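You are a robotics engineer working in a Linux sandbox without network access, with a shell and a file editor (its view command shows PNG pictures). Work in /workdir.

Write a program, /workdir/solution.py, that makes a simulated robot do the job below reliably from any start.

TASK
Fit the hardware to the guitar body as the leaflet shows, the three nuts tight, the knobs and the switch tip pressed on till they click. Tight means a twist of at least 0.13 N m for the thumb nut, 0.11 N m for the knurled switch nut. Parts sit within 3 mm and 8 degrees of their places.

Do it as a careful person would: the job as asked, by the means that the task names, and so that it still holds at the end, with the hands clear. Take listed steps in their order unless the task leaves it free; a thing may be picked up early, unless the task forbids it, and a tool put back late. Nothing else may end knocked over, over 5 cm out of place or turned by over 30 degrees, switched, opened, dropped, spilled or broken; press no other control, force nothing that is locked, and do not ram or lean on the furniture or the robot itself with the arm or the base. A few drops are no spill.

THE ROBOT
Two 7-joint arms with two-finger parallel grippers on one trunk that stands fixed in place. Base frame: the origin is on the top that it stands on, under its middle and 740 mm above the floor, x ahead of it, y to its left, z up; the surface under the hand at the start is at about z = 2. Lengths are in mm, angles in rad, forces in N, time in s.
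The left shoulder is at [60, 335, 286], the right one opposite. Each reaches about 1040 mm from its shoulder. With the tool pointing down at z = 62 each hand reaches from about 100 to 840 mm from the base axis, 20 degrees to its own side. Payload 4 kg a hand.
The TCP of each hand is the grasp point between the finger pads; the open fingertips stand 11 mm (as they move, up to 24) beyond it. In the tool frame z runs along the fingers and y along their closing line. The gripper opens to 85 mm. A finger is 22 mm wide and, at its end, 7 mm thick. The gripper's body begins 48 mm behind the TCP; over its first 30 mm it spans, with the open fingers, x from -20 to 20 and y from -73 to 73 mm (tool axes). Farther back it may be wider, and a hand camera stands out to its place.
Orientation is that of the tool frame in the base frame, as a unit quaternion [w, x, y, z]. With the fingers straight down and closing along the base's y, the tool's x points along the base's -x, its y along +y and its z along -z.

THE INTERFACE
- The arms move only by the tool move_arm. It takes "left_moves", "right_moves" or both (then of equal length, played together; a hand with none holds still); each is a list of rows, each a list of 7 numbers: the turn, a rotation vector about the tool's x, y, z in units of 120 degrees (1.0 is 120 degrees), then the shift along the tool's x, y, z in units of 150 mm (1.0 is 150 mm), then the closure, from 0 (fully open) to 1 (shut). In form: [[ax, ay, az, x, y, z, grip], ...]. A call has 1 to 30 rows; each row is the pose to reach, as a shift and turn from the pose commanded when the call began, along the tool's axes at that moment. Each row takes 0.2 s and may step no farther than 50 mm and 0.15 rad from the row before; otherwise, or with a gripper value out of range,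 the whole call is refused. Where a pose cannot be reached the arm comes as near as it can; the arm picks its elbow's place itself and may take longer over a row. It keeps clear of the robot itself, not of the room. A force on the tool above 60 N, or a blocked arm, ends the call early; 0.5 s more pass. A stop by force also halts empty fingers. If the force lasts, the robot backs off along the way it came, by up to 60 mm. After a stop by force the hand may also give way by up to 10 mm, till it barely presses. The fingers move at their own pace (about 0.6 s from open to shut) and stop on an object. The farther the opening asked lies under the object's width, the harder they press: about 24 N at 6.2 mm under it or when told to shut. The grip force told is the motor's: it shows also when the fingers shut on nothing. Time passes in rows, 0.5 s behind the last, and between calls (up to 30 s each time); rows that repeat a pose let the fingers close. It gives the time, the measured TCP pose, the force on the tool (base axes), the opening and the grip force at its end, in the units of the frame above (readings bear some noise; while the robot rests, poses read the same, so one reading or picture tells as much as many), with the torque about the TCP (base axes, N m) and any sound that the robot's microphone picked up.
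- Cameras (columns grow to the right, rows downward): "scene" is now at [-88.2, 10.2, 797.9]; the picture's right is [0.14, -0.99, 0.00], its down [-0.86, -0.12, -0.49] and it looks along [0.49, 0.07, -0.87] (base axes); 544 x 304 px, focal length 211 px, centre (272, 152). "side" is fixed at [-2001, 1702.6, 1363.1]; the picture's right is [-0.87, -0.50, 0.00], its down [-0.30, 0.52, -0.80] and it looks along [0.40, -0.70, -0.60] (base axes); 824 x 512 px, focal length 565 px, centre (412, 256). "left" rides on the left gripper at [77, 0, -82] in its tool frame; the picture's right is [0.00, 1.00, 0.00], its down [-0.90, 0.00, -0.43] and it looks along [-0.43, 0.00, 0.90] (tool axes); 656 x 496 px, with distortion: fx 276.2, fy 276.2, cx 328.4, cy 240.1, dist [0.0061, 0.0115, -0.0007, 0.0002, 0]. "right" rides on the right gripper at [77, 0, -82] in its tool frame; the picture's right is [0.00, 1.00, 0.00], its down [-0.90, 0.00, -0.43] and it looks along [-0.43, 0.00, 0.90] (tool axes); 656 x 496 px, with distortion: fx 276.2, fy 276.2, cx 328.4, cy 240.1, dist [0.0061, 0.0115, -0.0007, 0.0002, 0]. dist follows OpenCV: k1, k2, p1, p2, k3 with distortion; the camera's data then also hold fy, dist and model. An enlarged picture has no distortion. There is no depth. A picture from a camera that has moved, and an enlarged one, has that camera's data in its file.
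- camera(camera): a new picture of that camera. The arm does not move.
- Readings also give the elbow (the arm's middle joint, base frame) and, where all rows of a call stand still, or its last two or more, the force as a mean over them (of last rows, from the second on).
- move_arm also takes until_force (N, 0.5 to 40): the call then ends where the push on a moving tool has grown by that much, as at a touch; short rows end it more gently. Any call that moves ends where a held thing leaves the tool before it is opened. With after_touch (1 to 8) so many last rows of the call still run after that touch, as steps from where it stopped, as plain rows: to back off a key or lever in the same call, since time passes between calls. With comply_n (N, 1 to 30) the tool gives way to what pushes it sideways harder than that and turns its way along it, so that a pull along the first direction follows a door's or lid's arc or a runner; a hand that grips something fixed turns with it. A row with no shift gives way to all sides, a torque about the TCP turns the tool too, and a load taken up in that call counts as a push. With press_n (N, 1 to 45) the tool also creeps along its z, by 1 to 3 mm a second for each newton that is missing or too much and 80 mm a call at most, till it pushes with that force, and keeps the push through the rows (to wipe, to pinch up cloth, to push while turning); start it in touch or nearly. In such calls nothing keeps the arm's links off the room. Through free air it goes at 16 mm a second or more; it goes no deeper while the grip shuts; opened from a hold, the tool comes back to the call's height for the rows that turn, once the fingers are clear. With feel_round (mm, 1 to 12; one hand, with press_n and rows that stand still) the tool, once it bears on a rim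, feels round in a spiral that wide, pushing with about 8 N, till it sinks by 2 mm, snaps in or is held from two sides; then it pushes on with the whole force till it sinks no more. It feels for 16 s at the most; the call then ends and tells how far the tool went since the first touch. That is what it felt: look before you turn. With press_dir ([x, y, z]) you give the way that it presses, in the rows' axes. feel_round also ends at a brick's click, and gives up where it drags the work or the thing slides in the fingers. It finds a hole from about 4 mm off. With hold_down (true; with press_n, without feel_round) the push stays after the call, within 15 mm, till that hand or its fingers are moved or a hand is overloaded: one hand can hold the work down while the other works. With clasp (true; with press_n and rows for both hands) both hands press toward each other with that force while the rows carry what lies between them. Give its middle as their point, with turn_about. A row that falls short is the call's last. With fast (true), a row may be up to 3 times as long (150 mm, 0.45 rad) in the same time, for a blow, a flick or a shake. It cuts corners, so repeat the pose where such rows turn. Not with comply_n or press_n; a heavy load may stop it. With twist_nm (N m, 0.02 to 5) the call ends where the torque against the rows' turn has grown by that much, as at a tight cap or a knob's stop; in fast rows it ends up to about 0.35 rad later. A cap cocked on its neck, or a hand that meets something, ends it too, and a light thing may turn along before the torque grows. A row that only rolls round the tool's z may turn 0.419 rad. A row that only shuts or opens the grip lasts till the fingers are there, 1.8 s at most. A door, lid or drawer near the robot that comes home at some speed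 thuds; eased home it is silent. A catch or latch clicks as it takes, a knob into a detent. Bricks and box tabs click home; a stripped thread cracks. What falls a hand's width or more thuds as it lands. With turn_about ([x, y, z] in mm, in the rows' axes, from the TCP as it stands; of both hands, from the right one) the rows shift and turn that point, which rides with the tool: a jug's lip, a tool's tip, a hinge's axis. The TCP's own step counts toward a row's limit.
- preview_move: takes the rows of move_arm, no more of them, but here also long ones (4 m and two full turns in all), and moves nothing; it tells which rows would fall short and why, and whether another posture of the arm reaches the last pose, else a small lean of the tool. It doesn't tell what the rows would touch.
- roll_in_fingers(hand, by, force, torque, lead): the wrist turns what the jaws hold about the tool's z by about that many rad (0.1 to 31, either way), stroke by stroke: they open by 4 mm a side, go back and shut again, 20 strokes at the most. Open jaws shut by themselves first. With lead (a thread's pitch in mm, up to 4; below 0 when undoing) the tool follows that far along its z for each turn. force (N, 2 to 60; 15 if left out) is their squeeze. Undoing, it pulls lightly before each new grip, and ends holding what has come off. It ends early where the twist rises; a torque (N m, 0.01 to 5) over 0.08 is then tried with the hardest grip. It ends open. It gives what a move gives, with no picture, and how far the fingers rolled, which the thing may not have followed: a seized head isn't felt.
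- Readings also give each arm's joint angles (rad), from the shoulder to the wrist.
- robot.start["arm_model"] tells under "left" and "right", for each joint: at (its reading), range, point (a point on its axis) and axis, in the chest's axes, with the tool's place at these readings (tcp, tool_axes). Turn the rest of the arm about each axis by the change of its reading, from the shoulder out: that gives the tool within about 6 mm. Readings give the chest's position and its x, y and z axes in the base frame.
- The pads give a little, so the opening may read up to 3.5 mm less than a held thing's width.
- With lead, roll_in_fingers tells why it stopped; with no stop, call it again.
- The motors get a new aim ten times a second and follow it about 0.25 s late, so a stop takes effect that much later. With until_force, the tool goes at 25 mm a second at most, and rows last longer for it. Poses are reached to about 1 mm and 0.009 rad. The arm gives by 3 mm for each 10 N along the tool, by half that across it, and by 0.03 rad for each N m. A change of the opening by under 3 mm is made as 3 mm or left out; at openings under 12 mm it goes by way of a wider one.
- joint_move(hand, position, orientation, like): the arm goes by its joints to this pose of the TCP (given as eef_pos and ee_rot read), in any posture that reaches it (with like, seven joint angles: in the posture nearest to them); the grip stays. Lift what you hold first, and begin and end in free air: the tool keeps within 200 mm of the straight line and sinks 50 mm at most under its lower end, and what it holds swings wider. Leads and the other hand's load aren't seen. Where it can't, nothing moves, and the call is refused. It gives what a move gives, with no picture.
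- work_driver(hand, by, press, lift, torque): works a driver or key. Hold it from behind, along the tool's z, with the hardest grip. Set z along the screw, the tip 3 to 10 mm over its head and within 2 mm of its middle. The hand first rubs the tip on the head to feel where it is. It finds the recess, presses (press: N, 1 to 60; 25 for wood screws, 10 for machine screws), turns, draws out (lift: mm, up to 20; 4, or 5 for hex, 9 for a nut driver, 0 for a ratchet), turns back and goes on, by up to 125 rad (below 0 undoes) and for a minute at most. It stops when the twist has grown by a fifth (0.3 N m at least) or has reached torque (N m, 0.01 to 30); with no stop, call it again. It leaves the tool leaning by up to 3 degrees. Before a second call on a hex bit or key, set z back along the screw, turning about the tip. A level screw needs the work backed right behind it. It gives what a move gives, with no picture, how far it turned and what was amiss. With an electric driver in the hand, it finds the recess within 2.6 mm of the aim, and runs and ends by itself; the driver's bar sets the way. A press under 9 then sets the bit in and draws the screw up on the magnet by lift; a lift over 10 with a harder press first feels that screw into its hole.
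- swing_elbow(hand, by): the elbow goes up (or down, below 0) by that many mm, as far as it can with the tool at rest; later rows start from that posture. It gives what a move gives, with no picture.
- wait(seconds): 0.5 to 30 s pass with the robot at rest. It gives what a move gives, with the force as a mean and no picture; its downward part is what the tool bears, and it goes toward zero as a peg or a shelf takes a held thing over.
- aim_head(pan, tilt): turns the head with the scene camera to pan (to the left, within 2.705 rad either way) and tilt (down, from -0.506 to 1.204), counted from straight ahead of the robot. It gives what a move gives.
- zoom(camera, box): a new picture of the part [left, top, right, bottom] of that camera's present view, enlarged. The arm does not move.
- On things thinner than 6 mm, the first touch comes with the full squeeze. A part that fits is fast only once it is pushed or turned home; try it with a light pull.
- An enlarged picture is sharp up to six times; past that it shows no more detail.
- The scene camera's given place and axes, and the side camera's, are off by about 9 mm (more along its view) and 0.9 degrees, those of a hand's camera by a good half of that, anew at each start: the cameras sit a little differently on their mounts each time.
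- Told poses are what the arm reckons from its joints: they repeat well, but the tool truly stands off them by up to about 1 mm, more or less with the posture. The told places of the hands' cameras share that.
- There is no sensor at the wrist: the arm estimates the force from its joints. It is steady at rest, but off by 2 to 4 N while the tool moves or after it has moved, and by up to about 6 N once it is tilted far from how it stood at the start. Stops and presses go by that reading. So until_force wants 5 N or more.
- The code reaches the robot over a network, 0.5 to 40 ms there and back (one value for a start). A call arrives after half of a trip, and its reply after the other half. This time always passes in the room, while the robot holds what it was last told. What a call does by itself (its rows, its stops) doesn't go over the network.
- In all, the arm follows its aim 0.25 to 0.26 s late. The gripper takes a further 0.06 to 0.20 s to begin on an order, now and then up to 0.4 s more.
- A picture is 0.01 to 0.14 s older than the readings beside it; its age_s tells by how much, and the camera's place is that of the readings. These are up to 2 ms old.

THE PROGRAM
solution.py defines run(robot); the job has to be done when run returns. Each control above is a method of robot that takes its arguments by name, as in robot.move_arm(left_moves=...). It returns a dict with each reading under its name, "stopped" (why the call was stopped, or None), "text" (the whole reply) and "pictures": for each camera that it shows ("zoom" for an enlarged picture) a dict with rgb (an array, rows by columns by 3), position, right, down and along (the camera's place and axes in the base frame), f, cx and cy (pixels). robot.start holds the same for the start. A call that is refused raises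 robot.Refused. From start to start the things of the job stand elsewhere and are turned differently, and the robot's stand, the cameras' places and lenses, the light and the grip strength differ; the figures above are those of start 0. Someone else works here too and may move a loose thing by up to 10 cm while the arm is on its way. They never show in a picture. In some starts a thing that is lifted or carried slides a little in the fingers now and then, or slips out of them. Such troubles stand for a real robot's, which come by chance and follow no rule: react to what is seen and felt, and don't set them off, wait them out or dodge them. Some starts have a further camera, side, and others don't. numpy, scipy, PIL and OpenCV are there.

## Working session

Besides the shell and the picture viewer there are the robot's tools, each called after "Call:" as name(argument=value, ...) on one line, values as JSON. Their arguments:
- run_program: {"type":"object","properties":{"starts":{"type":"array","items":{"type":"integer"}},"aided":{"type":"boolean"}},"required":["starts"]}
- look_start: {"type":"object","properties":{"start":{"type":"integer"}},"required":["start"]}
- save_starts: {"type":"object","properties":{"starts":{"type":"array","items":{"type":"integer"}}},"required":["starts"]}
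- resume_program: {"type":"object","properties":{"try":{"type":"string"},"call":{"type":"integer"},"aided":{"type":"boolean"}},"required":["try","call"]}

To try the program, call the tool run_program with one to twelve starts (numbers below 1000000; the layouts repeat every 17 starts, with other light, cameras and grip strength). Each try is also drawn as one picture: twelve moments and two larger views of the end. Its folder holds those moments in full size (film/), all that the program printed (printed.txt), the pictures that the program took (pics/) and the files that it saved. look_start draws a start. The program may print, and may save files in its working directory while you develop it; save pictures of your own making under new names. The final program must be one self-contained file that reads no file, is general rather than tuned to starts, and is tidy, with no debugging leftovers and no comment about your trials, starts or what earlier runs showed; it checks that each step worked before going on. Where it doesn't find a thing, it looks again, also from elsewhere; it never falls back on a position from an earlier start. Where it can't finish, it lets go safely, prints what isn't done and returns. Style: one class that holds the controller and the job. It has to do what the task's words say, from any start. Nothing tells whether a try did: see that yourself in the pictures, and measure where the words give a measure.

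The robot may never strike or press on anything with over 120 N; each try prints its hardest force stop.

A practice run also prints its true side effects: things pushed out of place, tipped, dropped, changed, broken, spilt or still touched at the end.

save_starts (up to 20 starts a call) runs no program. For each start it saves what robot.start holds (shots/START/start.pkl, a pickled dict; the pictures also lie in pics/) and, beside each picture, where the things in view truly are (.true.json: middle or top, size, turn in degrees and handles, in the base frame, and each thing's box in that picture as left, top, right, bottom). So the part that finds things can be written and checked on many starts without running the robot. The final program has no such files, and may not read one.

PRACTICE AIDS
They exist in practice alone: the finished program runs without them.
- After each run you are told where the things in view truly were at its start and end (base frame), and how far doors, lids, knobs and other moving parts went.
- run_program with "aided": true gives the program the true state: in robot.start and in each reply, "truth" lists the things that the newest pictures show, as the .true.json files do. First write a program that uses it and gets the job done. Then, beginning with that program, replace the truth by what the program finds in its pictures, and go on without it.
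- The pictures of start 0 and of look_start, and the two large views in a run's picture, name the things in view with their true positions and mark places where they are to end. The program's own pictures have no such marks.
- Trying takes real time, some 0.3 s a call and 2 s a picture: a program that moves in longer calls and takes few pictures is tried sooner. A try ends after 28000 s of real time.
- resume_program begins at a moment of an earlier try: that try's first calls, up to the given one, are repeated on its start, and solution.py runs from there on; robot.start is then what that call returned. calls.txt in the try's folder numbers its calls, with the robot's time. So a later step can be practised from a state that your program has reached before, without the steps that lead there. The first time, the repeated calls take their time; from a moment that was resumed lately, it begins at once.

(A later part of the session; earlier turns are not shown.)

```bash
cd /workdir/dev; cat src/28_edges.py src/29a_colours.py src/29b_pose.py
```

```text
def project(view, points):
    """The pixels of points in a view, and the pixels per mm there."""
    seen = within(view.eye, points)
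    scale = view.focal / np.maximum(seen[..., 2], 1.0)
    return seen[..., :2] * scale[..., None] + view.centre, scale


def on_level(view, pixels, height):
    """The points at a height that a view shows at these pixels."""
    pixels = np.asarray(pixels, float)
    rays = np.concatenate([(pixels - view.centre) / view.focal, np.ones(pixels.shape[:-1] + (1,))], -1)
    rays = rays @ view.eye[:3, :3].T
    return view.eye[:3, 3] + rays * (height - view.eye[2, 3]) / np.minimum(rays[..., 2:], -0.02)


def tones(rgb):
    """Brightness, redness and yellowness on a scale on which shade is a mere offset."""
    levels = np.arange(256, dtype=np.float32)
    red, green, blue = np.moveaxis(0.65 * np.log((levels + 14) / (310 - levels))[rgb], -1, 0)
    return cv2.GaussianBlur(np.dstack([(red + green + blue) / 3, red - green, green - blue]), (0, 0), 0.9)


def view_of(shot):
    """A picture with its camera's data, prepared for measuring."""
    axes = Rotation.from_matrix(np.c_[shot["right"], shot["down"], shot["along"]]).as_matrix()
    shades = tones(shot["rgb"])
    return SimpleNamespace(rgb=shot["rgb"], tones=shades, soft=cv2.GaussianBlur(shades, (0, 0), 2), focal=shot["f"],
                           centre=np.array([shot["cx"], shot["cy"]]) - 0.5, eye=frame(axes, shot["position"]))


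def sample(image, pixels):
    pixels = np.asarray(pixels, np.float32)
    values = cv2.remap(image, pixels.reshape(len(pixels), -1, 2), None, cv2.INTER_LINEAR,
                       borderMode=cv2.BORDER_REPLICATE)
    return values.reshape(pixels.shape[:-1] + image.shape[2:])


def trace(view, pose, edges):
    """The edges of a posed thing in a view: points, pixels, normals, pixels per mm and lengths in mm."""
    points, steps = edges(view, pose)
    points = carry(pose, points)
    pixels, scale = project(view, points)
    along = project(view, points + steps @ pose[:3, :3].T)[0] - pixels
    keep = ((pixels > 3) & (pixels < np.array(view.rgb.shape[1::-1]) - 4)).all(1)
    along, scale = along[keep], scale[keep]
    return points[keep], pixels[keep], unit(along)[:, ::-1] * [1, -1], scale, np.linalg.norm(along, axis=1) / scale


def nearest_edges(view, pixels, normals, reach):
    """How far along each normal the likeliest edge lies, and how clear it is, from 0 to 1."""
    stride = max(0.5, reach.max() / 12)
    offsets = np.arange(-np.ceil(1.5 * reach.max() / stride) - 2, np.ceil(1.5 * reach.max() / stride) + 3) * stride
    image = view.tones if stride < 1.5 else view.soft
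    line = pixels[:, None] + offsets[:, None] * normals[:, None]
    aside = 1.5 * max(1.0, stride) * normals[:, None, ::-1] * [1, -1]
    left, middle, right = (sample(image, line + side * aside) for side in (-1, 0, 1))
    profile = (left + middle + right) / 3
    across = np.linalg.norm(profile[:, 2:] - profile[:, :-2], axis=2) / (2 * stride)
    lengthwise = np.linalg.norm(right - left, axis=2)[:, 1:-1] / (3 * max(1.0, stride))
    clear = across ** 2 / (across ** 2 + (2.5 * lengthwise) ** 2 + FAINT_EDGE ** 2)
    peak = (across[:, 1:-1] >= across[:, 2:]) & (across[:, 1:-1] > across[:, :-2])
    merit = peak * (clear * across ** 0.4)[:, 1:-1] * np.exp(-0.5 * (offsets[2:-2] / (0.7 * reach[:, None])) ** 2)
    rows, best = np.arange(len(pixels)), merit.argmax(1) + 1
    before, top, after = (across[rows, best + step] for step in (-1, 0, 1))
    fine = np.clip(0.5 * (before - after) / np.minimum(before - 2 * top + after, -1e-9), -0.5, 0.5)
    return offsets[1:-1][best] + fine * stride, clear[rows, best] * (merit.max(1) > 0)


def edge_support(views, pose, edges, tolerance=0.3):
    """The length of a posed thing's edges that the views bear out, and their whole length, per view."""
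    found = whole = 0.0
    for view in views:
        _, pixels, normals, scale, length = trace(view, pose, edges)
        if len(pixels):
            slack = np.hypot(tolerance * scale, 0.5)
            miss, clear = nearest_edges(view, pixels, normals, 1.5 * slack)
            found += length @ (clear * np.exp(-0.5 * (miss / slack) ** 2))
            whole += length.sum()
    return found / len(views), whole / len(views)


def fit(views, pose, edges, pivot, spread, reaches):
    """Moves a pose till the thing's edges lie on those in the views.

    The spread tells how far it may shift along and turn about the base axes through the pivot;
    the edges are sought within each of the reaches in turn.
    """
    moved, stiffness = np.zeros(6), np.diag(1 / np.asarray(spread, float) ** 2)
    for reach in reaches:
        centre, rows = carry(pose, pivot), []
        for view in views:
            points, pixels, normals, scale, length = trace(view, pose, edges)
            if len(pixels):
                miss, clear = nearest_edges(view, pixels, normals, np.maximum(reach * scale, 1.2))
                slope = np.c_[normals, -(normals * (pixels - view.centre)).sum(1) / view.focal] @ view.eye[:3, :3].T
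                noise = np.hypot(0.35 * reach, 0.3 / scale)
                rows.append((np.c_[slope, np.cross(points - centre, slope)] / noise[:, None],
                             miss / scale / noise, clear * length / 4))
        if not rows:
            break
        slopes, misses, weights = joined(rows)
        step = np.zeros(6)
        for width in (3.0, 1.5, 1.0):
            weighted = slopes.T * weights / (1 + ((misses - slopes @ step) / width) ** 2)
            step = np.linalg.solve(weighted @ slopes + stiffness, weighted @ misses - stiffness @ moved)
        moved += step
        pose = frame(turn(step[3:]), centre + step[:3]) @ shifted(pose, -centre)
    return pose


def edge_maps(view, slack):
    """For eight directions, how clear an edge lies within some pixels of each cell, and the cells' size."""
    size = max(1.0, slack / 1.5)
    image = cv2.resize(view.tones, None, fx=1 / np.sqrt(size), fy=1 / np.sqrt(size), interpolation=cv2.INTER_AREA)
    dx, dy = (cv2.Sobel(image, -1, *order) / (8 * np.sqrt(size)) for order in ((1, 0), (0, 1)))
    xx, xy, yy = (cv2.blur((one * other).sum(2), (3, 3)) for one, other in ((dx, dx), (dx, dy), (dy, dy)))
    maps = []
    for angle in np.arange(8) * np.pi / 8:
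        across = xx * np.cos(angle) ** 2 + xy * np.sin(2 * angle) + yy * np.sin(angle) ** 2
        clear = across / (across + 4 * np.abs(xx + yy - across) + (2 * FAINT_EDGE) ** 2)
        clear = cv2.dilate(clear, cv2.getStructuringElement(cv2.MORPH_ELLIPSE, (2 * int(slack / np.sqrt(size) / 2) + 1,) * 2))
        clear = cv2.resize(clear, None, fx=1 / np.sqrt(size), fy=1 / np.sqrt(size), interpolation=cv2.INTER_AREA)
        maps.append(cv2.GaussianBlur(clear, (0, 0), 0.7))
    return np.array(maps, np.float32), size


def search(views, poses, shifts, edges, pivot, tolerance):
    """Gives each pose the shift at which it matches the views' edges best; the best come first."""
    merit = np.zeros((len(poses), len(shifts)), np.float32)
    centre = np.mean([carry(pose, pivot) for pose in poses], 0)
    for view in views:
        origin, scale = project(view, centre)
        maps, size = edge_maps(view, tolerance * scale)
        moves = np.rint((project(view, centre + shifts)[0] - origin) / size).astype(int)
        border = np.abs(moves).max() + 2
        maps = np.pad(maps - 0.22, ((0, 0), (border, border), (border, border)))
        moves = (moves @ [1, maps.shape[2]]).astype(np.int32)
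        for row, pose in enumerate(poses):
            _, pixels, normals, _, length = trace(view, pose, edges)
            column, line = ((pixels + 0.5) / size + border).astype(int).T
            layer = np.rint(np.arctan2(normals[:, 1], normals[:, 0]) / np.pi * 8).astype(int) % 8
            cells = np.ravel_multi_index((layer, line, column), maps.shape).astype(np.int32)
            merit[row] += length.astype(np.float32) @ maps.take(cells[:, None] + moves)
    return shifted(np.asarray(poses), shifts[merit.argmax(1)])[np.argsort(-merit.max(1))]


def disc(radius):
    return cv2.getStructuringElement(cv2.MORPH_ELLIPSE, (2 * int(radius) + 1,) * 2)


def colours(view):
    """How far each pixel is of each colour, judged against the wood in the view."""
    light, red, yellow = np.moveaxis(view.tones, -1, 0)
    wooden = (red > 0.08) & (yellow > 0.12) & (yellow < 2.2 * red) & (light > -0.8)
    wood = np.median(view.tones[wooden], 0) if wooden.mean() > 0.03 else np.array([0.1, 0.25, 0.33])
    teal = ramp(-red, 0.2, 0.4)
    dark = ramp(wood[0] - light, 0.7, 1.1)
    grey = ramp(wood[1] - red, 0.25 * wood[1], 0.55 * wood[1])
    return {"teal": teal,
            "dark": dark * ramp(-red, -0.75 * wood[1], -0.45 * wood[1]),
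            "pale": grey * (1 - dark) * (1 - teal),
            "gold": ramp(np.hypot(yellow - wood[2], np.maximum(red - wood[1], 0)), 0.14, 0.32) * (yellow > wood[2]),
            "paper": grey * ramp(light - wood[0], -0.35, -0.1)}


def islands(view, scale):
    """The pixels on sharp edges, and those of the small things that they enclose; scale is in pixels per mm."""
    slope = np.sqrt(sum((cv2.Sobel(view.tones, -1, *order) ** 2).sum(2) for order in ((1, 0), (0, 1)))) / 8
    sharp = cv2.dilate((slope > 0.03).astype(np.uint8), disc(1))
    _, labels, boxes, _ = cv2.connectedComponentsWithStats(1 - sharp, connectivity=4)
    enclosed = np.hypot(boxes[:, 2], boxes[:, 3]) < 115 * scale
    enclosed[np.r_[labels[0], labels[-1], labels[:, 0], labels[:, -1]]] = False
    enclosed[0] = True
    return sharp, cv2.morphologyEx(enclosed[labels].astype(np.float32), cv2.MORPH_OPEN, disc(4.5 * scale + 1))


def cells(points, size=1):
    """The rows and columns at these points in a map of the bench with cells of that size."""
    index = np.rint((np.asarray(points)[..., :2] - MAP_CORNER) / size).astype(int)
    return tuple(np.clip(index[..., axis], 0, MAP_EXTENT[axis] // size - 1) for axis in (0, 1))


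def map_places():
    """The points on the bench under the cells of a colour map."""
    axes = [corner + MAP_CELL * np.arange(count) for corner, count in zip(MAP_CORNER, MAP_SHAPE)]
    return grid(*axes, [0]).reshape(*MAP_SHAPE, 3)


def area(corners, size=1):
    """The cells of a map that lie within a polygon."""
    mask = np.zeros(np.array(MAP_EXTENT) // size, np.uint8)
    polygon = np.rint(16 * (np.asarray(corners)[:, 1::-1] - MAP_CORNER[::-1]) / size).astype(np.int32)
    return cv2.fillPoly(mask, [polygon], 1, shift=4) > 0


def covered(points, margin):
    """The cells of a colour map that lie within a margin of some points."""
    mask = np.zeros(MAP_SHAPE, bool)
    mask[cells(points, MAP_CELL)] = True
    return grown(mask, margin / MAP_CELL)


def grown(mask, radius):
    return cv2.distanceTransform((~mask).astype(np.uint8), cv2.DIST_L2, 3) <= radius


def chart(views, levels):
    """Maps of the bench from above at these levels: one for each colour, and one of sharp edges."""
    places = map_places() + np.asarray(levels)[..., None] * UP
    maps, total = {}, np.full(MAP_SHAPE, 1e-3, np.float32)
    for view in views:
        size = np.array(view.rgb.shape[1::-1])
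        rows, columns = cells(on_level(view, grid([0, size[0]], [0, size[1]]), 0.0), MAP_CELL)
        window = np.s_[rows.min():rows.max() + 1, columns.min():columns.max() + 1]
        pixels, _ = project(view, places[window])
        steep = -unit(places[window] - view.eye[:3, 3])[..., 2]
        weight = ramp(np.minimum(pixels, size - pixels).min(-1), 2, 30) * steep ** 6
        layers = colours(view)
        layers["sharp"], island = islands(view, view.focal / view.eye[2, 3])
        layers["foreign"] = np.max([layers[name] for name in ("teal", "dark", "pale")], 0)
        for name, layer in layers.items():
            layer = (layer * island if name in PART_COLOURS else layer).astype(np.float32)
            maps.setdefault(name, np.zeros(MAP_SHAPE, np.float32))[window] += weight * sample(layer, pixels)
        total[window] += weight
    return {"seen": total > 0.01, **{name: layer / total for name, layer in maps.items()}}


def best_match(layer, footprint, yaws, margin, allowed):
    """Where a footprint of points stands out most on a map from its margin: the contrast and the pose."""
    half = int((np.linalg.norm(footprint[:, :2], axis=1).max() + margin) / MAP_CELL) + 2
    left, top, width, height = cv2.boundingRect(allowed.astype(np.uint8))
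    window = np.s_[max(top - half, 0):top + height + half, max(left - half, 0):left + width + half]
    best = (0.0, None)
    for yaw in yaws if allowed.any() else ():
        inner = np.zeros((2 * half + 1,) * 2, np.uint8)
        inner[tuple(np.rint(footprint[:, :2] @ turn(yaw * UP)[:2, :2].T / MAP_CELL).astype(int).T + half)] = 1
        inner = cv2.morphologyEx(inner, cv2.MORPH_CLOSE, disc(1))
        outer = cv2.dilate(inner, disc(margin / MAP_CELL)) - cv2.dilate(inner, disc(1))
        contrast = cv2.filter2D(layer[window], -1, inner / inner.sum() - outer / outer.sum()) * allowed[window]
        _, value, _, (column, row) = cv2.minMaxLoc(contrast)
        if value > best[0]:
            place = MAP_CORNER + MAP_CELL * np.array([row + window[0].start, column + window[1].start])
            best = (value, frame(turn(yaw * UP), [*place, 0]))
    return best


def part_edges(kind):
    return lambda view, pose: edges_seen(kind.solid, within(pose, view.eye[:3, 3]))


def part_sketch(kind, tolerance):
    """Like part_edges, but rougher and remembered from one search to the next."""
    def edges(view, pose):
        key = tuple(np.rint(9 * unit(within(pose, view.eye[:3, 3]) - kind.middle)))
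        if key not in kind.sketches:
            points, steps = edges_seen(kind.solid, 180 * unit(np.array(key)) + kind.middle, tolerance / 2)
            kind.sketches[key] = points[::2], 2 * steps[::2]
        return kind.sketches[key]
    return edges


def attitudes(kind):
    """The ways in which a part may stand, lean or lie."""
    if kind.round:
        angles = [(yaw, tilt, 0) for tilt in range(0, 181, 15)
                  for yaw in np.linspace(0, 360, max(1, round(24 * np.sin(np.radians(tilt)))), endpoint=False)]
    else:
        leans = [(0, 0, 180), (14, 0, 360), (28, 0, 360), (0, 22, 360), (15, 22, 360), (-15, 22, 360)]
        if kind is not PICKUP_RING:
            leans += [(0, 90, 360), (14, 90, 360), (-14, 90, 360), (0, 180, 180), (14, 180, 360)]
        angles = [(yaw, pitch, roll) for pitch, roll, span in leans for yaw in range(0, span, 6)]
    return Rotation.from_euler("ZXY", angles, degrees=True).as_matrix()


def judge(views, kind, pose):
    """A sighting of a part at a pose: how well the views bear it out."""
    found, whole = edge_support(views, pose, part_edges(kind))
    return SimpleNamespace(kind=kind, pose=pose, merit=found - 0.3 * whole, share=found / (whole + 1e-6))


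def likeliest(sightings):
    return max(sightings, key=lambda sighting: sighting.merit)


def refit(views, kind, pose, spread, reaches):
    return judge(views, kind, fit(views, pose, part_edges(kind), kind.middle, spread, reaches))


def find_pose(views, kind, point, floors, doubt):
    """The sighting of a part that rests on one of the floors within the doubt of a point."""
    tolerance = 0.6 + kind.size.max() / 45
    axes = attitudes(kind)
    origins = np.c_[(point - axes @ kind.middle)[:, :2], -(axes[:, 2] @ kind.skin.T).min(1)]
    shifts = grid(*[np.arange(-doubt, doubt + 0.1, tolerance)] * 2, [0])
    reaches, sightings = [1.4 * tolerance, 0.8 * tolerance, 0.5 * tolerance, 0.4], []
    for floor in floors:
        poses = search(views, frame(axes, origins + floor * UP), shifts, part_sketch(kind, tolerance), kind.middle,
                       tolerance)
        unlike = [pose for pose in poses[3:40] if pose[:3, 2] @ poses[0][:3, 2] < 0.5]
        sightings += [refit(views, kind, pose, [5, 5, 3, 0.2, 0.2, 0.2], reaches) for pose in [*poses[:3], *unlike[:2]]]
    return likeliest(sightings)


def find_in_fingers(view, kind, pose, downs):
    """The sighting of a held part in the tool frame; it can only have slid and turned in the plane of the pads.

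    One picture tells little of its distance, so that is chosen to agree with a slide along the given ways down.
    """
    reaches, middle = [1.5, 0.9, 0.5, 0.3, 0.25], carry(pose, kind.middle)
    unmoved = refit([view], kind, pose, [0.6, 0.2, 1.2, 0.01, 0.03, 0.006], reaches)
    ray = unit((middle - view.eye[:3, 3]) * [1, 0, 1])
    angle, depth = grid(np.radians(np.arange(-24, 25, 4)), np.arange(-4, 13, 2.5)).T
    poses = frame(turn(angle[:, None] * [0, 1, 0]), middle + depth[:, None] * ray) @ shifted(pose, -middle)
    shifts = np.arange(-12, 12.1, 0.6)[:, None] * np.cross(ray, [0, 1, 0])
    slid = likeliest([refit([view], kind, guess, [2, 0.2, 4, 0.01, 0.1, 0.006], reaches)
                      for guess in search([view], poses, shifts, part_edges(kind), kind.middle, 0.6)[:4]])
    seen = slid if slid.share > unmoved.share + 0.08 else unmoved
    moved = carry(seen.pose, kind.middle) - middle
    slide = 2 * max(0, np.linalg.norm(np.cross(moved, ray)) - 0.8)
    weights = np.linalg.solve(0.2 * np.eye(3) + slide ** 2 * downs.T @ downs / len(downs), ray)
    seen.pose = shifted(seen.pose, -ray * (weights @ moved) / (weights @ ray + 0.45))
    return seen


def colour_shares(views, kind, pose):
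    """How much of a part's picture is of each colour."""
    shares = []
    for view in views:
        mask = np.zeros(view.rgb.shape[:2], np.uint8)
        pixels, scale = project(view, carry(pose, kind.skin))
        columns, rows = np.clip(np.rint(pixels), 0, np.array(mask.shape[::-1]) - 1).astype(int).T
        mask[rows, columns] = 1
        mask = cv2.morphologyEx(mask, cv2.MORPH_CLOSE, disc(kind.cell * scale.mean() + 1)) > 0
        layers = colours(view)
        shares.append([layers[name][mask].mean() for name in PART_COLOURS])
    return dict(zip(PART_COLOURS, np.mean(shares, 0)))


def body_edges(done, centre, radius):
    """The edges of the sockets and of the fitted parts within a radius of a point of the body."""
    parts = [(step.kind.solid, step.home) for step in done]
    near = [(solid, place) for solid, place in SOCKETS + parts if np.hypot(*(place[:2, 3] - centre[:2])) < radius + 45]
    known = {}

    def edges(view, pose):
        if id(view) not in known:
            eye, pieces = within(pose, view.eye[:3, 3]), []
            for solid, place in near:
                points, steps = edges_seen(solid, within(place, eye))
                points = carry(place, points)
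                keep = (points[:, 2] > -0.1) & (np.hypot(*(points - centre)[:, :2].T) < radius)
                for other, home in near:
                    if home is not place:
                        keep[keep] &= ~hidden(other, within(home, points[keep]), within(home, eye))
                pieces.append((points[keep], steps[keep]))
            known[id(view)] = joined(pieces)
        return known[id(view)]
    return edges


def board_edges(view, pose):
    return edges_seen(BOARD, within(pose, view.eye[:3, 3]))


def outline_points(corners):
    """Points 2 mm apart that fill an outline."""
    points = grid(*(np.arange(low, high, 2.0) for low, high in zip(corners.min(0)[:2], corners.max(0)[:2])), [0])
    return points[area(corners + [400, 0, 0])[cells(points + [400, 0, 0])]]


def rests(kind, width, grips):
    """The best way to set a part down from each grip: its cost, and the tool's pose over the origin of a floor.

    Upright is best, even from a lean; else the part is laid on its side, a step toward standing it up.
    """
    wristward = -grips[:, :3, 2]
    flank = unit(wristward * [1, 1 if kind.round else 0, 0])
    points = np.vstack([finger_points(width, RELEASE_GAP), hand_points(width + 2 * RELEASE_GAP)])
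    spare = np.where(points[:, 2] < -30, HAND_ROOM, FINGER_ROOM) + 0.3
    costs, poses = [], []
    lengthwise = 0 if kind.round else 0.45 * unit(wristward * [1, 1, 0])[:, 1] ** 2
    for up, stage, limit in ((UP, 0, kind.lean + lengthwise), (flank, 9, 0.15), (-UP, 18, 0.15)):
        toward = swing(np.broadcast_to(up, wristward.shape), wristward)
        for share in (0, 0.5, 0.75, 1):
            lean = np.minimum(share * limit, np.linalg.norm(toward, axis=1))
            upward = (turn(unit(toward) * lean[:, None]) @ np.asarray(up)[..., None])[..., 0]
            parts = frame(turn(swing(upward, UP)))
            tools = parts @ grips
            lowest = (parts[:, 2, :3] @ kind.hull.T).min(1)
            drop = np.maximum(0, lowest - (tools[:, 2, :3] @ points.T - spare).min(1) - tools[:, 2, 3])
            cost = stage + 2 * (lean / limit) ** 2 + 0.3 * drop + tilt_of(tools) ** 2
            costs.append(np.where(drop < 2 + 12 * kind.lean, cost, np.inf))
            poses.append(shifted(tools, (drop - lowest)[:, None] * UP))
    best = np.argmin(costs, 0), np.arange(len(grips))
    return np.array(costs)[best], np.array(poses)[best]
```

```bash
cd /workdir/dev; cat src/30_init.py src/40_arm.py src/50_views.py
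```

```text
class GuitarFitter:
    """The controller of the two arms and the job that they do.

    A step that goes wrong raises RuntimeError, and is then begun again from what the cameras show.
    """

    def __init__(self, robot):
        self.robot = robot
        self.state = robot.start
        self.random = np.random.default_rng(0)
        chest = np.array(robot.start["chest position"])
        axes = {hand: np.array(robot.start["arm_model"][hand]["point"]) for hand in HANDS}
        self.shoulder = {hand: chest + [*axes[hand][0, :2], axes[hand][1, 2]] for hand in HANDS}
        self.bias = {hand: np.zeros(3) for hand in HANDS}
        self.aim = {hand: self.reading(hand) for hand in HANDS}
        self.mount = dict.fromkeys(HANDS, CAMERA_MOUNT)
        self.closure = dict.fromkeys(HANDS, 0.0)
        self.held = dict.fromkeys(HANDS)
        self.parked = dict.fromkeys(HANDS, False)

        self.places = map_places()
        self.body = self.leaflet = self.last_seen = self.placed = None
        self.boards, self.loose, self.done, self.unsure, self.bumps = [], [], [], [], []
        self.work_area = self.marked = np.zeros(MAP_SHAPE, bool)
        self.clutter = np.select([self.places[..., 0] > 720, self.places[..., 0] > 450], [2000, 280], 120)
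        self.setbacks, self.detours, self.clicked = 0, 0, False
        self.draw_heights()

    # ------------------------------------------------------------------ arms

    def reading(self, hand):
        """The pose of the tool, as last read."""
        w, x, y, z = self.state[hand + "_ee_rot"]
        rotation = Rotation.from_quat([x, y, z, w]).as_matrix()
        return frame(rotation, np.array(self.state[hand + "_eef_pos"]) + self.bias[hand])

    def opening(self, hand):
        return self.state[hand + "_grip_width"]

    def rows(self, hand, poses, turns=rotvec):
        """The argument by which the robot is told a series of poses."""
        steps = np.linalg.inv(self.aim[hand]) @ np.array(poses)
        rows = np.c_[turns(steps) / np.radians(120), steps[:, :3, 3] / 150, np.full(len(steps), self.closure[hand])]
        return {hand + "_moves": rows.tolist()}

    def play(self, hand, poses, opening=None, **options):
        """Runs the tool through the poses; tells whether nothing stopped it."""
        if opening is not None:
            self.closure[hand] = float(np.clip(1 - opening / FULL_OPENING, 0, 1))
        for first in range(0, len(poses), 30):
            chunk = poses[first:first + 30]
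            self.state = self.robot.move_arm(**self.rows(hand, chunk), **options)
            self.aim[hand] = self.reading(hand) if self.state["stopped"] else chunk[-1]
            self.clicked |= "snap" in self.state.get("heard", "")
            self.check_hold(hand)
            if self.state["stopped"]:
                return False
        return True

    def check_hold(self, hand):
        part = self.held[hand]
        if part and self.opening(hand) < max(part.width - 5, 1):
            self.last_seen = self.reading(hand)[:3, 3]
            self.let_go(hand, part.width + 2 * RELEASE_GAP)
            raise RuntimeError("it slipped out of the fingers")

    def line(self, hand, goal, opening=None, step=20.0, rest=0, **options):
        """Moves the tool straight to a pose and lets it rest there for some rows."""
        poses = self.steps([self.aim[hand], goal], step) + [goal] * rest
        return self.play(hand, poses, opening, **options)

    def set_fingers(self, hand, opening):
        self.play(hand, [self.aim[hand]] * 2, opening)

    def settle(self, hand):
        """Lets the arm come to rest in free air, where its pose equals its aim."""
        self.state = self.robot.wait(seconds=1.2)
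        self.aim[hand] = self.reading(hand)

    @staticmethod
    def steps(corners, step, angle=0.13):
        """Poses along straight lines through the corners, short enough for rows."""
        poses = []
        for start, goal in zip(corners, corners[1:]):
            shift = goal[:3, 3] - start[:3, 3]
            spin = rotvec(goal[:3, :3] @ start[:3, :3].T)
            count = int(np.ceil(max(np.linalg.norm(shift) / step, np.linalg.norm(spin) / angle, 1e-3)))
            share = np.arange(1, count + 1)[:, None] / count
            poses += list(frame(turn(share * spin) @ start[:3, :3], start[:3, 3] + share * shift))
        return poses

    def wrist(self, hand, poses):
        """The wrist's place, counted from the shoulder."""
        return poses[..., :3, 3] - WRIST_TO_TCP * poses[..., :3, 2] - self.shoulder[hand]

    def posture(self, hand, poses):
        """With the elbow up: the wrist's distance from the shoulder, and the angle at which the upper arm rises."""
        wrist = self.wrist(hand, poses)
        span = np.linalg.norm(wrist, axis=-1)
        cosine = (UPPER_ARM ** 2 + span ** 2 - FOREARM ** 2) / (2 * UPPER_ARM * span)
        return span, np.arcsin(wrist[..., 2] / span) + np.arccos(np.clip(cosine, -1, 1))

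    def strain(self, hand, poses):
        """How awkward tool poses are for an arm; inf if out of reach."""
        wrist, (span, rise) = self.wrist(hand, poses), self.posture(hand, poses)
        outward = unit(wrist * [1, 1, 0])
        forearm = unit(wrist - UPPER_ARM * (np.cos(rise)[..., None] * outward + np.sin(rise)[..., None] * UP))
        side = np.cross(UP, outward)
        along, aside, under = (np.sum(poses[..., :3, 2] * axis, -1)
                               for axis in (forearm, side, np.cross(side, forearm)))
        bend = np.arccos(np.clip(along, -1, 1))
        twist = np.arctan(aside / np.where(np.abs(under) < 1e-6, 1e-6, under))
        hinge = np.cos(twist)[..., None] * side - np.sin(twist)[..., None] * np.cross(side, forearm)
        roll = np.abs(np.arctan2(np.sum(poses[..., :3, 0] * hinge, -1), -np.sum(poses[..., :3, 1] * hinge, -1)))
        bearing = np.abs(np.arctan2(wrist[..., 1], wrist[..., 0]))
        cost = (np.maximum(0, 330 - span) / 50) ** 2 + (np.maximum(0, span - 640) / 50) ** 2
        cost += 0.1 * roll + (np.maximum(0, roll - 2.2) / 0.5) ** 2 + (np.maximum(0, bend - 1.6) / 0.3) ** 2
        cost += twist ** 2 + (np.maximum(0, 0.4 - bend) / 0.25) ** 2 + (np.maximum(0, bearing - 1.5) / 0.4) ** 2
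        cost += (np.maximum(0, rise - 1.3) / 0.15) ** 2
        feasible = (span > REACH[0]) & (span < REACH[1]) & (rise < STEEPEST_ARM) & (bend < 1.95) & (roll < 3.0)
        return np.where(feasible & (bearing < 2.2), cost, np.inf)

    def polar(self, hand, pose):
        """A pose as bearing and radius of the wrist, height of the TCP, lean and roll."""
        wrist = self.wrist(hand, pose)
        bearing = np.arctan2(wrist[1], wrist[0])
        axes = turn(-bearing * UP) @ pose[:3, :3]
        lean = swing(-UP, axes[:, 2])
        across = turn(-lean) @ axes[:, 0]
        return np.array([bearing, np.hypot(*wrist[:2]), pose[2, 3], *lean[:2], np.arctan2(across[1], across[0])])

    def from_polar(self, hand, polar):
        """The reverse of polar; the tool leans about its TCP where the wrist would be out of reach."""
        bearing, radius, height, *lean, roll = polar
        axes = turn(bearing * UP) @ turn([*lean, 0]) @ turn(roll * UP) @ TOOL_DOWN
        outward = np.array([np.cos(bearing), np.sin(bearing), 0])
        place = self.shoulder[hand] + radius * outward + WRIST_TO_TCP * axes[:, 2]
        extra = np.array(sorted(np.arange(-0.6, 0.61, 0.02), key=abs))
        poses = frame(turn(extra[:, None] * np.cross(UP, outward)) @ axes, [*place[:2], height])
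        span, rise = self.posture(hand, poses)
        return poses[np.argmin(np.abs(span - np.clip(span, REACH[0] - 4, REACH[1] + 4))
                               + 100 * np.maximum(0, rise - STEEPEST_ARM - 0.02))]

    def routes(self, hand, goal):
        """Ways to a pose, the shortest first: straight if it is near, else up, round the shoulder and down."""
        start, end = self.polar(hand, self.aim[hand]), self.polar(hand, goal)
        wound = self.state[hand + "_joint angles"][6] * (-1 if hand == "left" else 1)
        start[5] = wound + wrap(start[5] - wound)
        if np.abs((end - start) / [0.3, 120, 150, 0.3, 0.3, 1]).max() < 1:
            yield [goal]
        for radius, level in product((np.inf, 450), (0, 130, 170, 220, 280, 350)):
            corners = np.array([start, start, end, end])
            corners[1:3, 1:3] = np.clip(corners[1:3, 1:3], [0, level], [radius, np.inf])
            yield [self.from_polar(hand, a + (b - a) * share) for a, b in zip(corners, corners[1:])
                   for share in np.linspace(0, 1, 1 + int(np.ceil(np.abs((b - a) / ROUTE_STEP).max())))[1:]] + [goal]

    def shortfall(self, hand, poses):
        """By how much a route fails to keep its distance from things; toward its ends it may come nearer."""
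        path = np.array([self.aim[hand], *self.steps([self.aim[hand]] + poses, 10.0)])
        room = self.headroom(hand, path)
        needed = np.minimum(*(room[tip] - 1 + 0.3 * np.linalg.norm(path[:, :3, 3] - path[tip, :3, 3], axis=1)
                              for tip in (0, -1)))
        return (np.minimum(needed, ROUTE_ROOM) - room).max()

    def route(self, hand, goal):
        """Rows along the first way to a pose that is clear, or else along the clearest."""
        tried = []
        for corners in self.routes(hand, goal):
            poses = self.steps([self.aim[hand]] + corners, 40.0)
            tried.append((self.shortfall(hand, poses), poses))
            if tried[-1][0] <= 0:
                break
        return min(tried, key=lambda pair: pair[0])[1]

    def passable(self, hand, poses):
        """Tells whether a route meets nothing, and asks the robot whether the arm can follow it."""
        some = poses[::-int(np.ceil(len(poses) / 30))][::-1]
        return (self.shortfall(hand, poses) < ROUTE_ROOM + 5
                and "fall short" not in self.robot.preview_move(**self.rows(hand, some, winding))["text"])

    def swivel(self, hand):
        """How far the elbow has wandered from its place above the forearm."""
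        return abs(self.state[hand + "_joint angles"][2])

    def arrived(self, hand, goal):
        miss = np.linalg.inv(goal) @ self.reading(hand)
        return np.linalg.norm(miss[:3, 3]) < 3 and np.linalg.norm(rotvec(miss)) < 0.025

    def fly(self, hand, goal, opening=None):
        """Tries to take the tool through free air to a pose, with the other hand out of the way."""
        other = HANDS[1 - HANDS.index(hand)]
        if not self.parked[other]:
            self.park(other)
        poses = self.route(hand, goal)
        if (self.swivel(hand) > 1 and len(poses) > 6 and not self.held[hand]) or not self.passable(hand, poses):
            self.unwind(hand, np.clip(self.polar(hand, goal)[0], -PARKING_BEARING, PARKING_BEARING))
            self.parked[hand], poses = False, self.route(hand, goal)
            if not self.passable(hand, poses):
                return False
        self.parked[hand] = False
        for _ in range(2):
            self.follow(hand, poses + [goal] * 4, opening)
            if self.arrived(hand, goal):
                return True
            self.settle(hand)
            poses = self.route(hand, goal)
        return False

    def follow(self, hand, poses, opening=None):
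        if not self.play(hand, poses, opening):
            self.bumps.append(carry(self.aim[hand], finger_points(self.opening(hand), 0)))
            self.line(hand, shifted(self.aim[hand], 40 * UP))
            self.draw_heights()
            raise RuntimeError("the hand met something on its way")

    def travel(self, hand, goal, opening=None):
        if not self.fly(hand, goal, opening):
            raise RuntimeError("the arm cannot get there")

    def unwind(self, hand, bearing):
        """Takes the hand high up at a bearing from its shoulder, and the arm into its plain posture."""
        pose = self.from_polar(hand, [bearing, 460, 340, 0, 0, 0])
        self.follow(hand, self.route(hand, pose) + [pose] * 3)
        if self.swivel(hand) > 0.35 or not self.arrived(hand, pose):
            x, y, z, w = Rotation.from_matrix(pose[:3, :3]).as_quat()
            with suppress(self.robot.Refused):
                self.robot.joint_move(hand=hand, position=pose[:3, 3].tolist(), orientation=[w, x, y, z],
                                      like=[-bearing if hand == "left" else bearing, 0.38, 0, 1.25, 0, 1.5, 0])
            self.settle(hand)
            self.check_hold(hand)

    def park(self, hand):
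        """Takes a hand out to its own side, clear of the other one."""
        self.unwind(hand, PARKING_BEARING if hand == "left" else -PARKING_BEARING)
        self.parked[hand] = True

    # ------------------------------------------------------------- obstacles

    def draw_heights(self, without=None):
        """Draws the height maps of all things but one: a tight one for the fingers, a wide one for the rest."""
        heights = np.kron(self.clutter.astype(np.float32), np.ones((MAP_CELL, MAP_CELL), np.float32))
        for centre in (*self.shoulder.values(), HEAD_POLE):
            cv2.circle(heights, tuple(int(index) for index in cells(centre)[::-1]), 60, 330, -1)
        for board in self.boards:
            top = area(carry(board, BOARD_CORNERS))
            heights[top] = np.maximum(heights[top], BOARD_SIZE[2])
        things = [carry(part.pose, part.kind.skin) for part in self.loose if part is not without] + self.bumps
        if self.body is not None:
            heights[area(carry(self.body, BODY_OUTLINE * 1.01))] = self.body[2, 3]
            things += [carry(self.body @ step.home, step.kind.skin) for step in self.done]
            things += [carry(self.body @ place, solid.rims[0]) for solid, place in SOCKETS]
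        for points in things:
            np.maximum.at(heights, cells(points), points[:, 2].astype(np.float32))
        self.tight, self.wide = (cv2.dilate(heights, np.ones((side, side), np.uint8)) for side in (3, 17))

    @staticmethod
    def height_over(heights, poses, points):
        """The least height of some points of the tool over a height map, for each of its poses."""
        room = np.empty(len(poses))
        for first in range(0, len(poses), 500):
            chunk = poses[first:first + 500].astype(np.float32)
            placed = np.swapaxes(chunk[:, :3, :3] @ points.T.astype(np.float32) + chunk[:, :3, 3:], 1, 2)
            room[first:first + 500] = (placed[..., 2] - heights[cells(placed)]).min(1)
        return room

    def clearance(self, poses, width, gap):
        """By how much the hand could sink from these poses, its fingers a gap from a part of that width."""
        return np.minimum(self.height_over(self.tight, poses, finger_points(width, gap)) - FINGER_ROOM,
                          self.height_over(self.wide, poses, hand_points(width + 2 * gap)) - HAND_ROOM)

    def headroom(self, hand, poses):
        """The height by which the hand and what it holds clear all things, with room to the sides."""
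        part = self.held[hand]
        points = [finger_points(self.opening(hand), 0), hand_points(self.opening(hand))]
        points += [within(part.grip, part.kind.skin[::12])] if part else [finger_points(20, 0)]
        return self.height_over(self.wide, poses, np.vstack(points))

    # --------------------------------------------------------------- cameras

    def picture(self, hand, box):
        """An enlarged picture of a box in a hand camera's view; the arm is at rest in free air."""
        view = view_of(self.robot.zoom(camera=hand, box=[float(edge) for edge in box])["pictures"]["zoom"])
        self.aim[hand] = view.tool = view.eye @ np.linalg.inv(CAMERA_MOUNT)
        self.bias[hand] = view.tool[:3, 3] - self.state[hand + "_eef_pos"]
        view.eye, view.hand, view.opening = view.tool @ self.mount[hand], hand, self.opening(hand)
        return view

    def look(self, hand, point, radius):
        """A picture from where the hand stands, just wide enough for a ball round the point."""
        lens = self.robot.start["pictures"][hand]
        height, width = lens["rgb"].shape[:2]
        x, y, depth = within(self.reading(hand) @ self.mount[hand], point)
        half = np.clip(lens["f"] * radius * np.sqrt(x * x + y * y + depth * depth) / depth ** 2,
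                       height / 12, height / 2.1) * np.array([width / height, 1])
        middle = np.clip(lens["f"] * np.array([x, y]) / depth + [lens["cx"], lens["cy"]], half, [width, height] - half)
        return self.picture(hand, [*(middle - half), *(middle + half)])

    def calibrate(self, hand):
        """Finds how a camera sits on its hand, from its pictures of the finger pads."""
        def edges(view, _):
            return pad_edges(view.opening)

        side, fits = 1 if hand == "left" else -1, []
        for bearing, lean in ((0.2, -0.5), (0.7, -0.3), (-0.5, -0.1)):
            self.travel(hand, self.from_polar(hand, [side * bearing, 400, 330, 0, lean, 0]), FULL_OPENING)
            views = [self.picture(hand, box) for box in PAD_BOXES[:-1]]
            self.play(hand, [self.aim[hand]] * 8, 30)
            views.append(self.picture(hand, PAD_BOXES[-1]))
            for view in views:
                view.eye = CAMERA_MOUNT
            across = np.arange(-13, 13.1, 0.7)
            poses = search(views, frame(origin=np.arange(-15, 15.1, 1.5)[:, None] * CAMERA_MOUNT[:3, 2]),
                           grid(across, across, [0]) @ CAMERA_MOUNT[:3, :3].T, edges, np.zeros(3), 1.0)
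            for pose in poses[:2]:
                pose = fit(views, pose, edges, np.zeros(3), [9, 9, 9, 0.012, 0.012, 0.012],
                           [1.5, 1, 0.7, 0.5, 0.35, 0.25, 0.2, 0.15])
                fits.append((np.divide(*edge_support(views, pose, edges, 0.15)), pose))
            share, pose = max(fits, key=lambda pair: pair[0])
            if share > 0.62:
                break
        self.mount[hand] = np.linalg.inv(pose) @ CAMERA_MOUNT
        self.set_fingers(hand, FULL_OPENING)

    def viewpoint(self, hand, point, distance, wish, taken):
        """The cost and the pose of the tool for seeing a point from near a direction, and from none taken before."""
        outward = unit((point - self.shoulder[hand]) * [1, 1, 0])
        roll, lean, sway = grid(np.arange(18) * np.pi / 9, np.arange(-0.6, 0.91, 0.15), [-0.3, 0, 0.3]).T
        tilt = -lean[:, None] * np.cross(UP, outward) + sway[:, None] * outward
        axes = np.array([self.aim[hand][:3, :3], *(turn(tilt) @ turn(roll[:, None] * UP) @ TOOL_DOWN)])
        lines = unit(SIGHT_LINES[:3] if self.held[hand] else SIGHT_LINES)
        attitude, line, spare = grid(range(len(axes)), range(len(lines)), [0, 50, 120]).astype(int).T
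        effort = np.linalg.norm(rotvec(axes @ axes[0].T), axis=1)[attitude]
        directions = -(axes[attitude] @ lines[line, :, None])[..., 0]
        eyes = point + (distance + spare)[:, None] * directions
        poses = frame(axes[attitude], eyes - axes[attitude] @ CAMERA_MOUNT[:3, 3])
        cost = self.strain(hand, poses) + 8 * angle_between(directions, unit(wish)) ** 2 + spare / 50
        cost += tilt_of(poses) ** 2 + (1.5 if self.held[hand] else 0.5) * effort
        cost += 0.3 * self.setbacks * self.random.random(len(axes))[attitude]
        for direction in taken:
            cost += 40 * np.maximum(0, 0.55 - angle_between(directions, direction)) ** 2
        order = np.argsort(cost)[:np.isfinite(cost).sum()]
        for first in range(0, len(order), 300):
            some = order[first:first + 300]
            sight = point + 12 * UP + np.arange(30, distance, 10)[:, None, None] * directions[some]
            some = some[(sight[..., 2] > self.wide[cells(sight)]).all(0) | (first > 2000)]
            some = some[self.headroom(hand, poses[some]) > 18]
            if len(some):
                return cost[some[0]], poses[some[0]]
        return np.inf, None

    def views_of(self, point, radius, distance, wishes, hands=HANDS):
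        """Pictures of a ball round the point, one from near each direction, by the hand that is better placed."""
        if len(hands) > 1:
            hands = sorted(hands, key=lambda hand: self.viewpoint(hand, point, distance, np.mean(wishes, 0), [])[0]
                           + 0.7 * self.parked[hand])
        views, taken = [], []
        for hand, _ in product(hands, range(len(wishes) + 2)):
            pose = self.viewpoint(hand, point, distance, wishes[len(views)], taken)[1]
            if pose is not None:
                taken.append(unit((pose @ CAMERA_MOUNT)[:3, 3] - point))
                if self.fly(hand, pose, None if self.held[hand] else FULL_OPENING):
                    views.append(self.look(hand, point, radius))
            if len(views) == len(wishes):
                break
        return views

    def stereo(self, point, radius, hands=HANDS):
        """Two close-ups of a ball round the point."""
        aside = self.aim[hands[0]][:3, 1] if self.held[hands[0]] else np.array([0.0, 1.0, 0.0])
        views = self.views_of(point, radius, 185, [UP + 0.3 * aside, UP - 0.3 * aside], hands)
        if len(views) < 2:
            raise RuntimeError("no hand can look at the place")
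        return views
```

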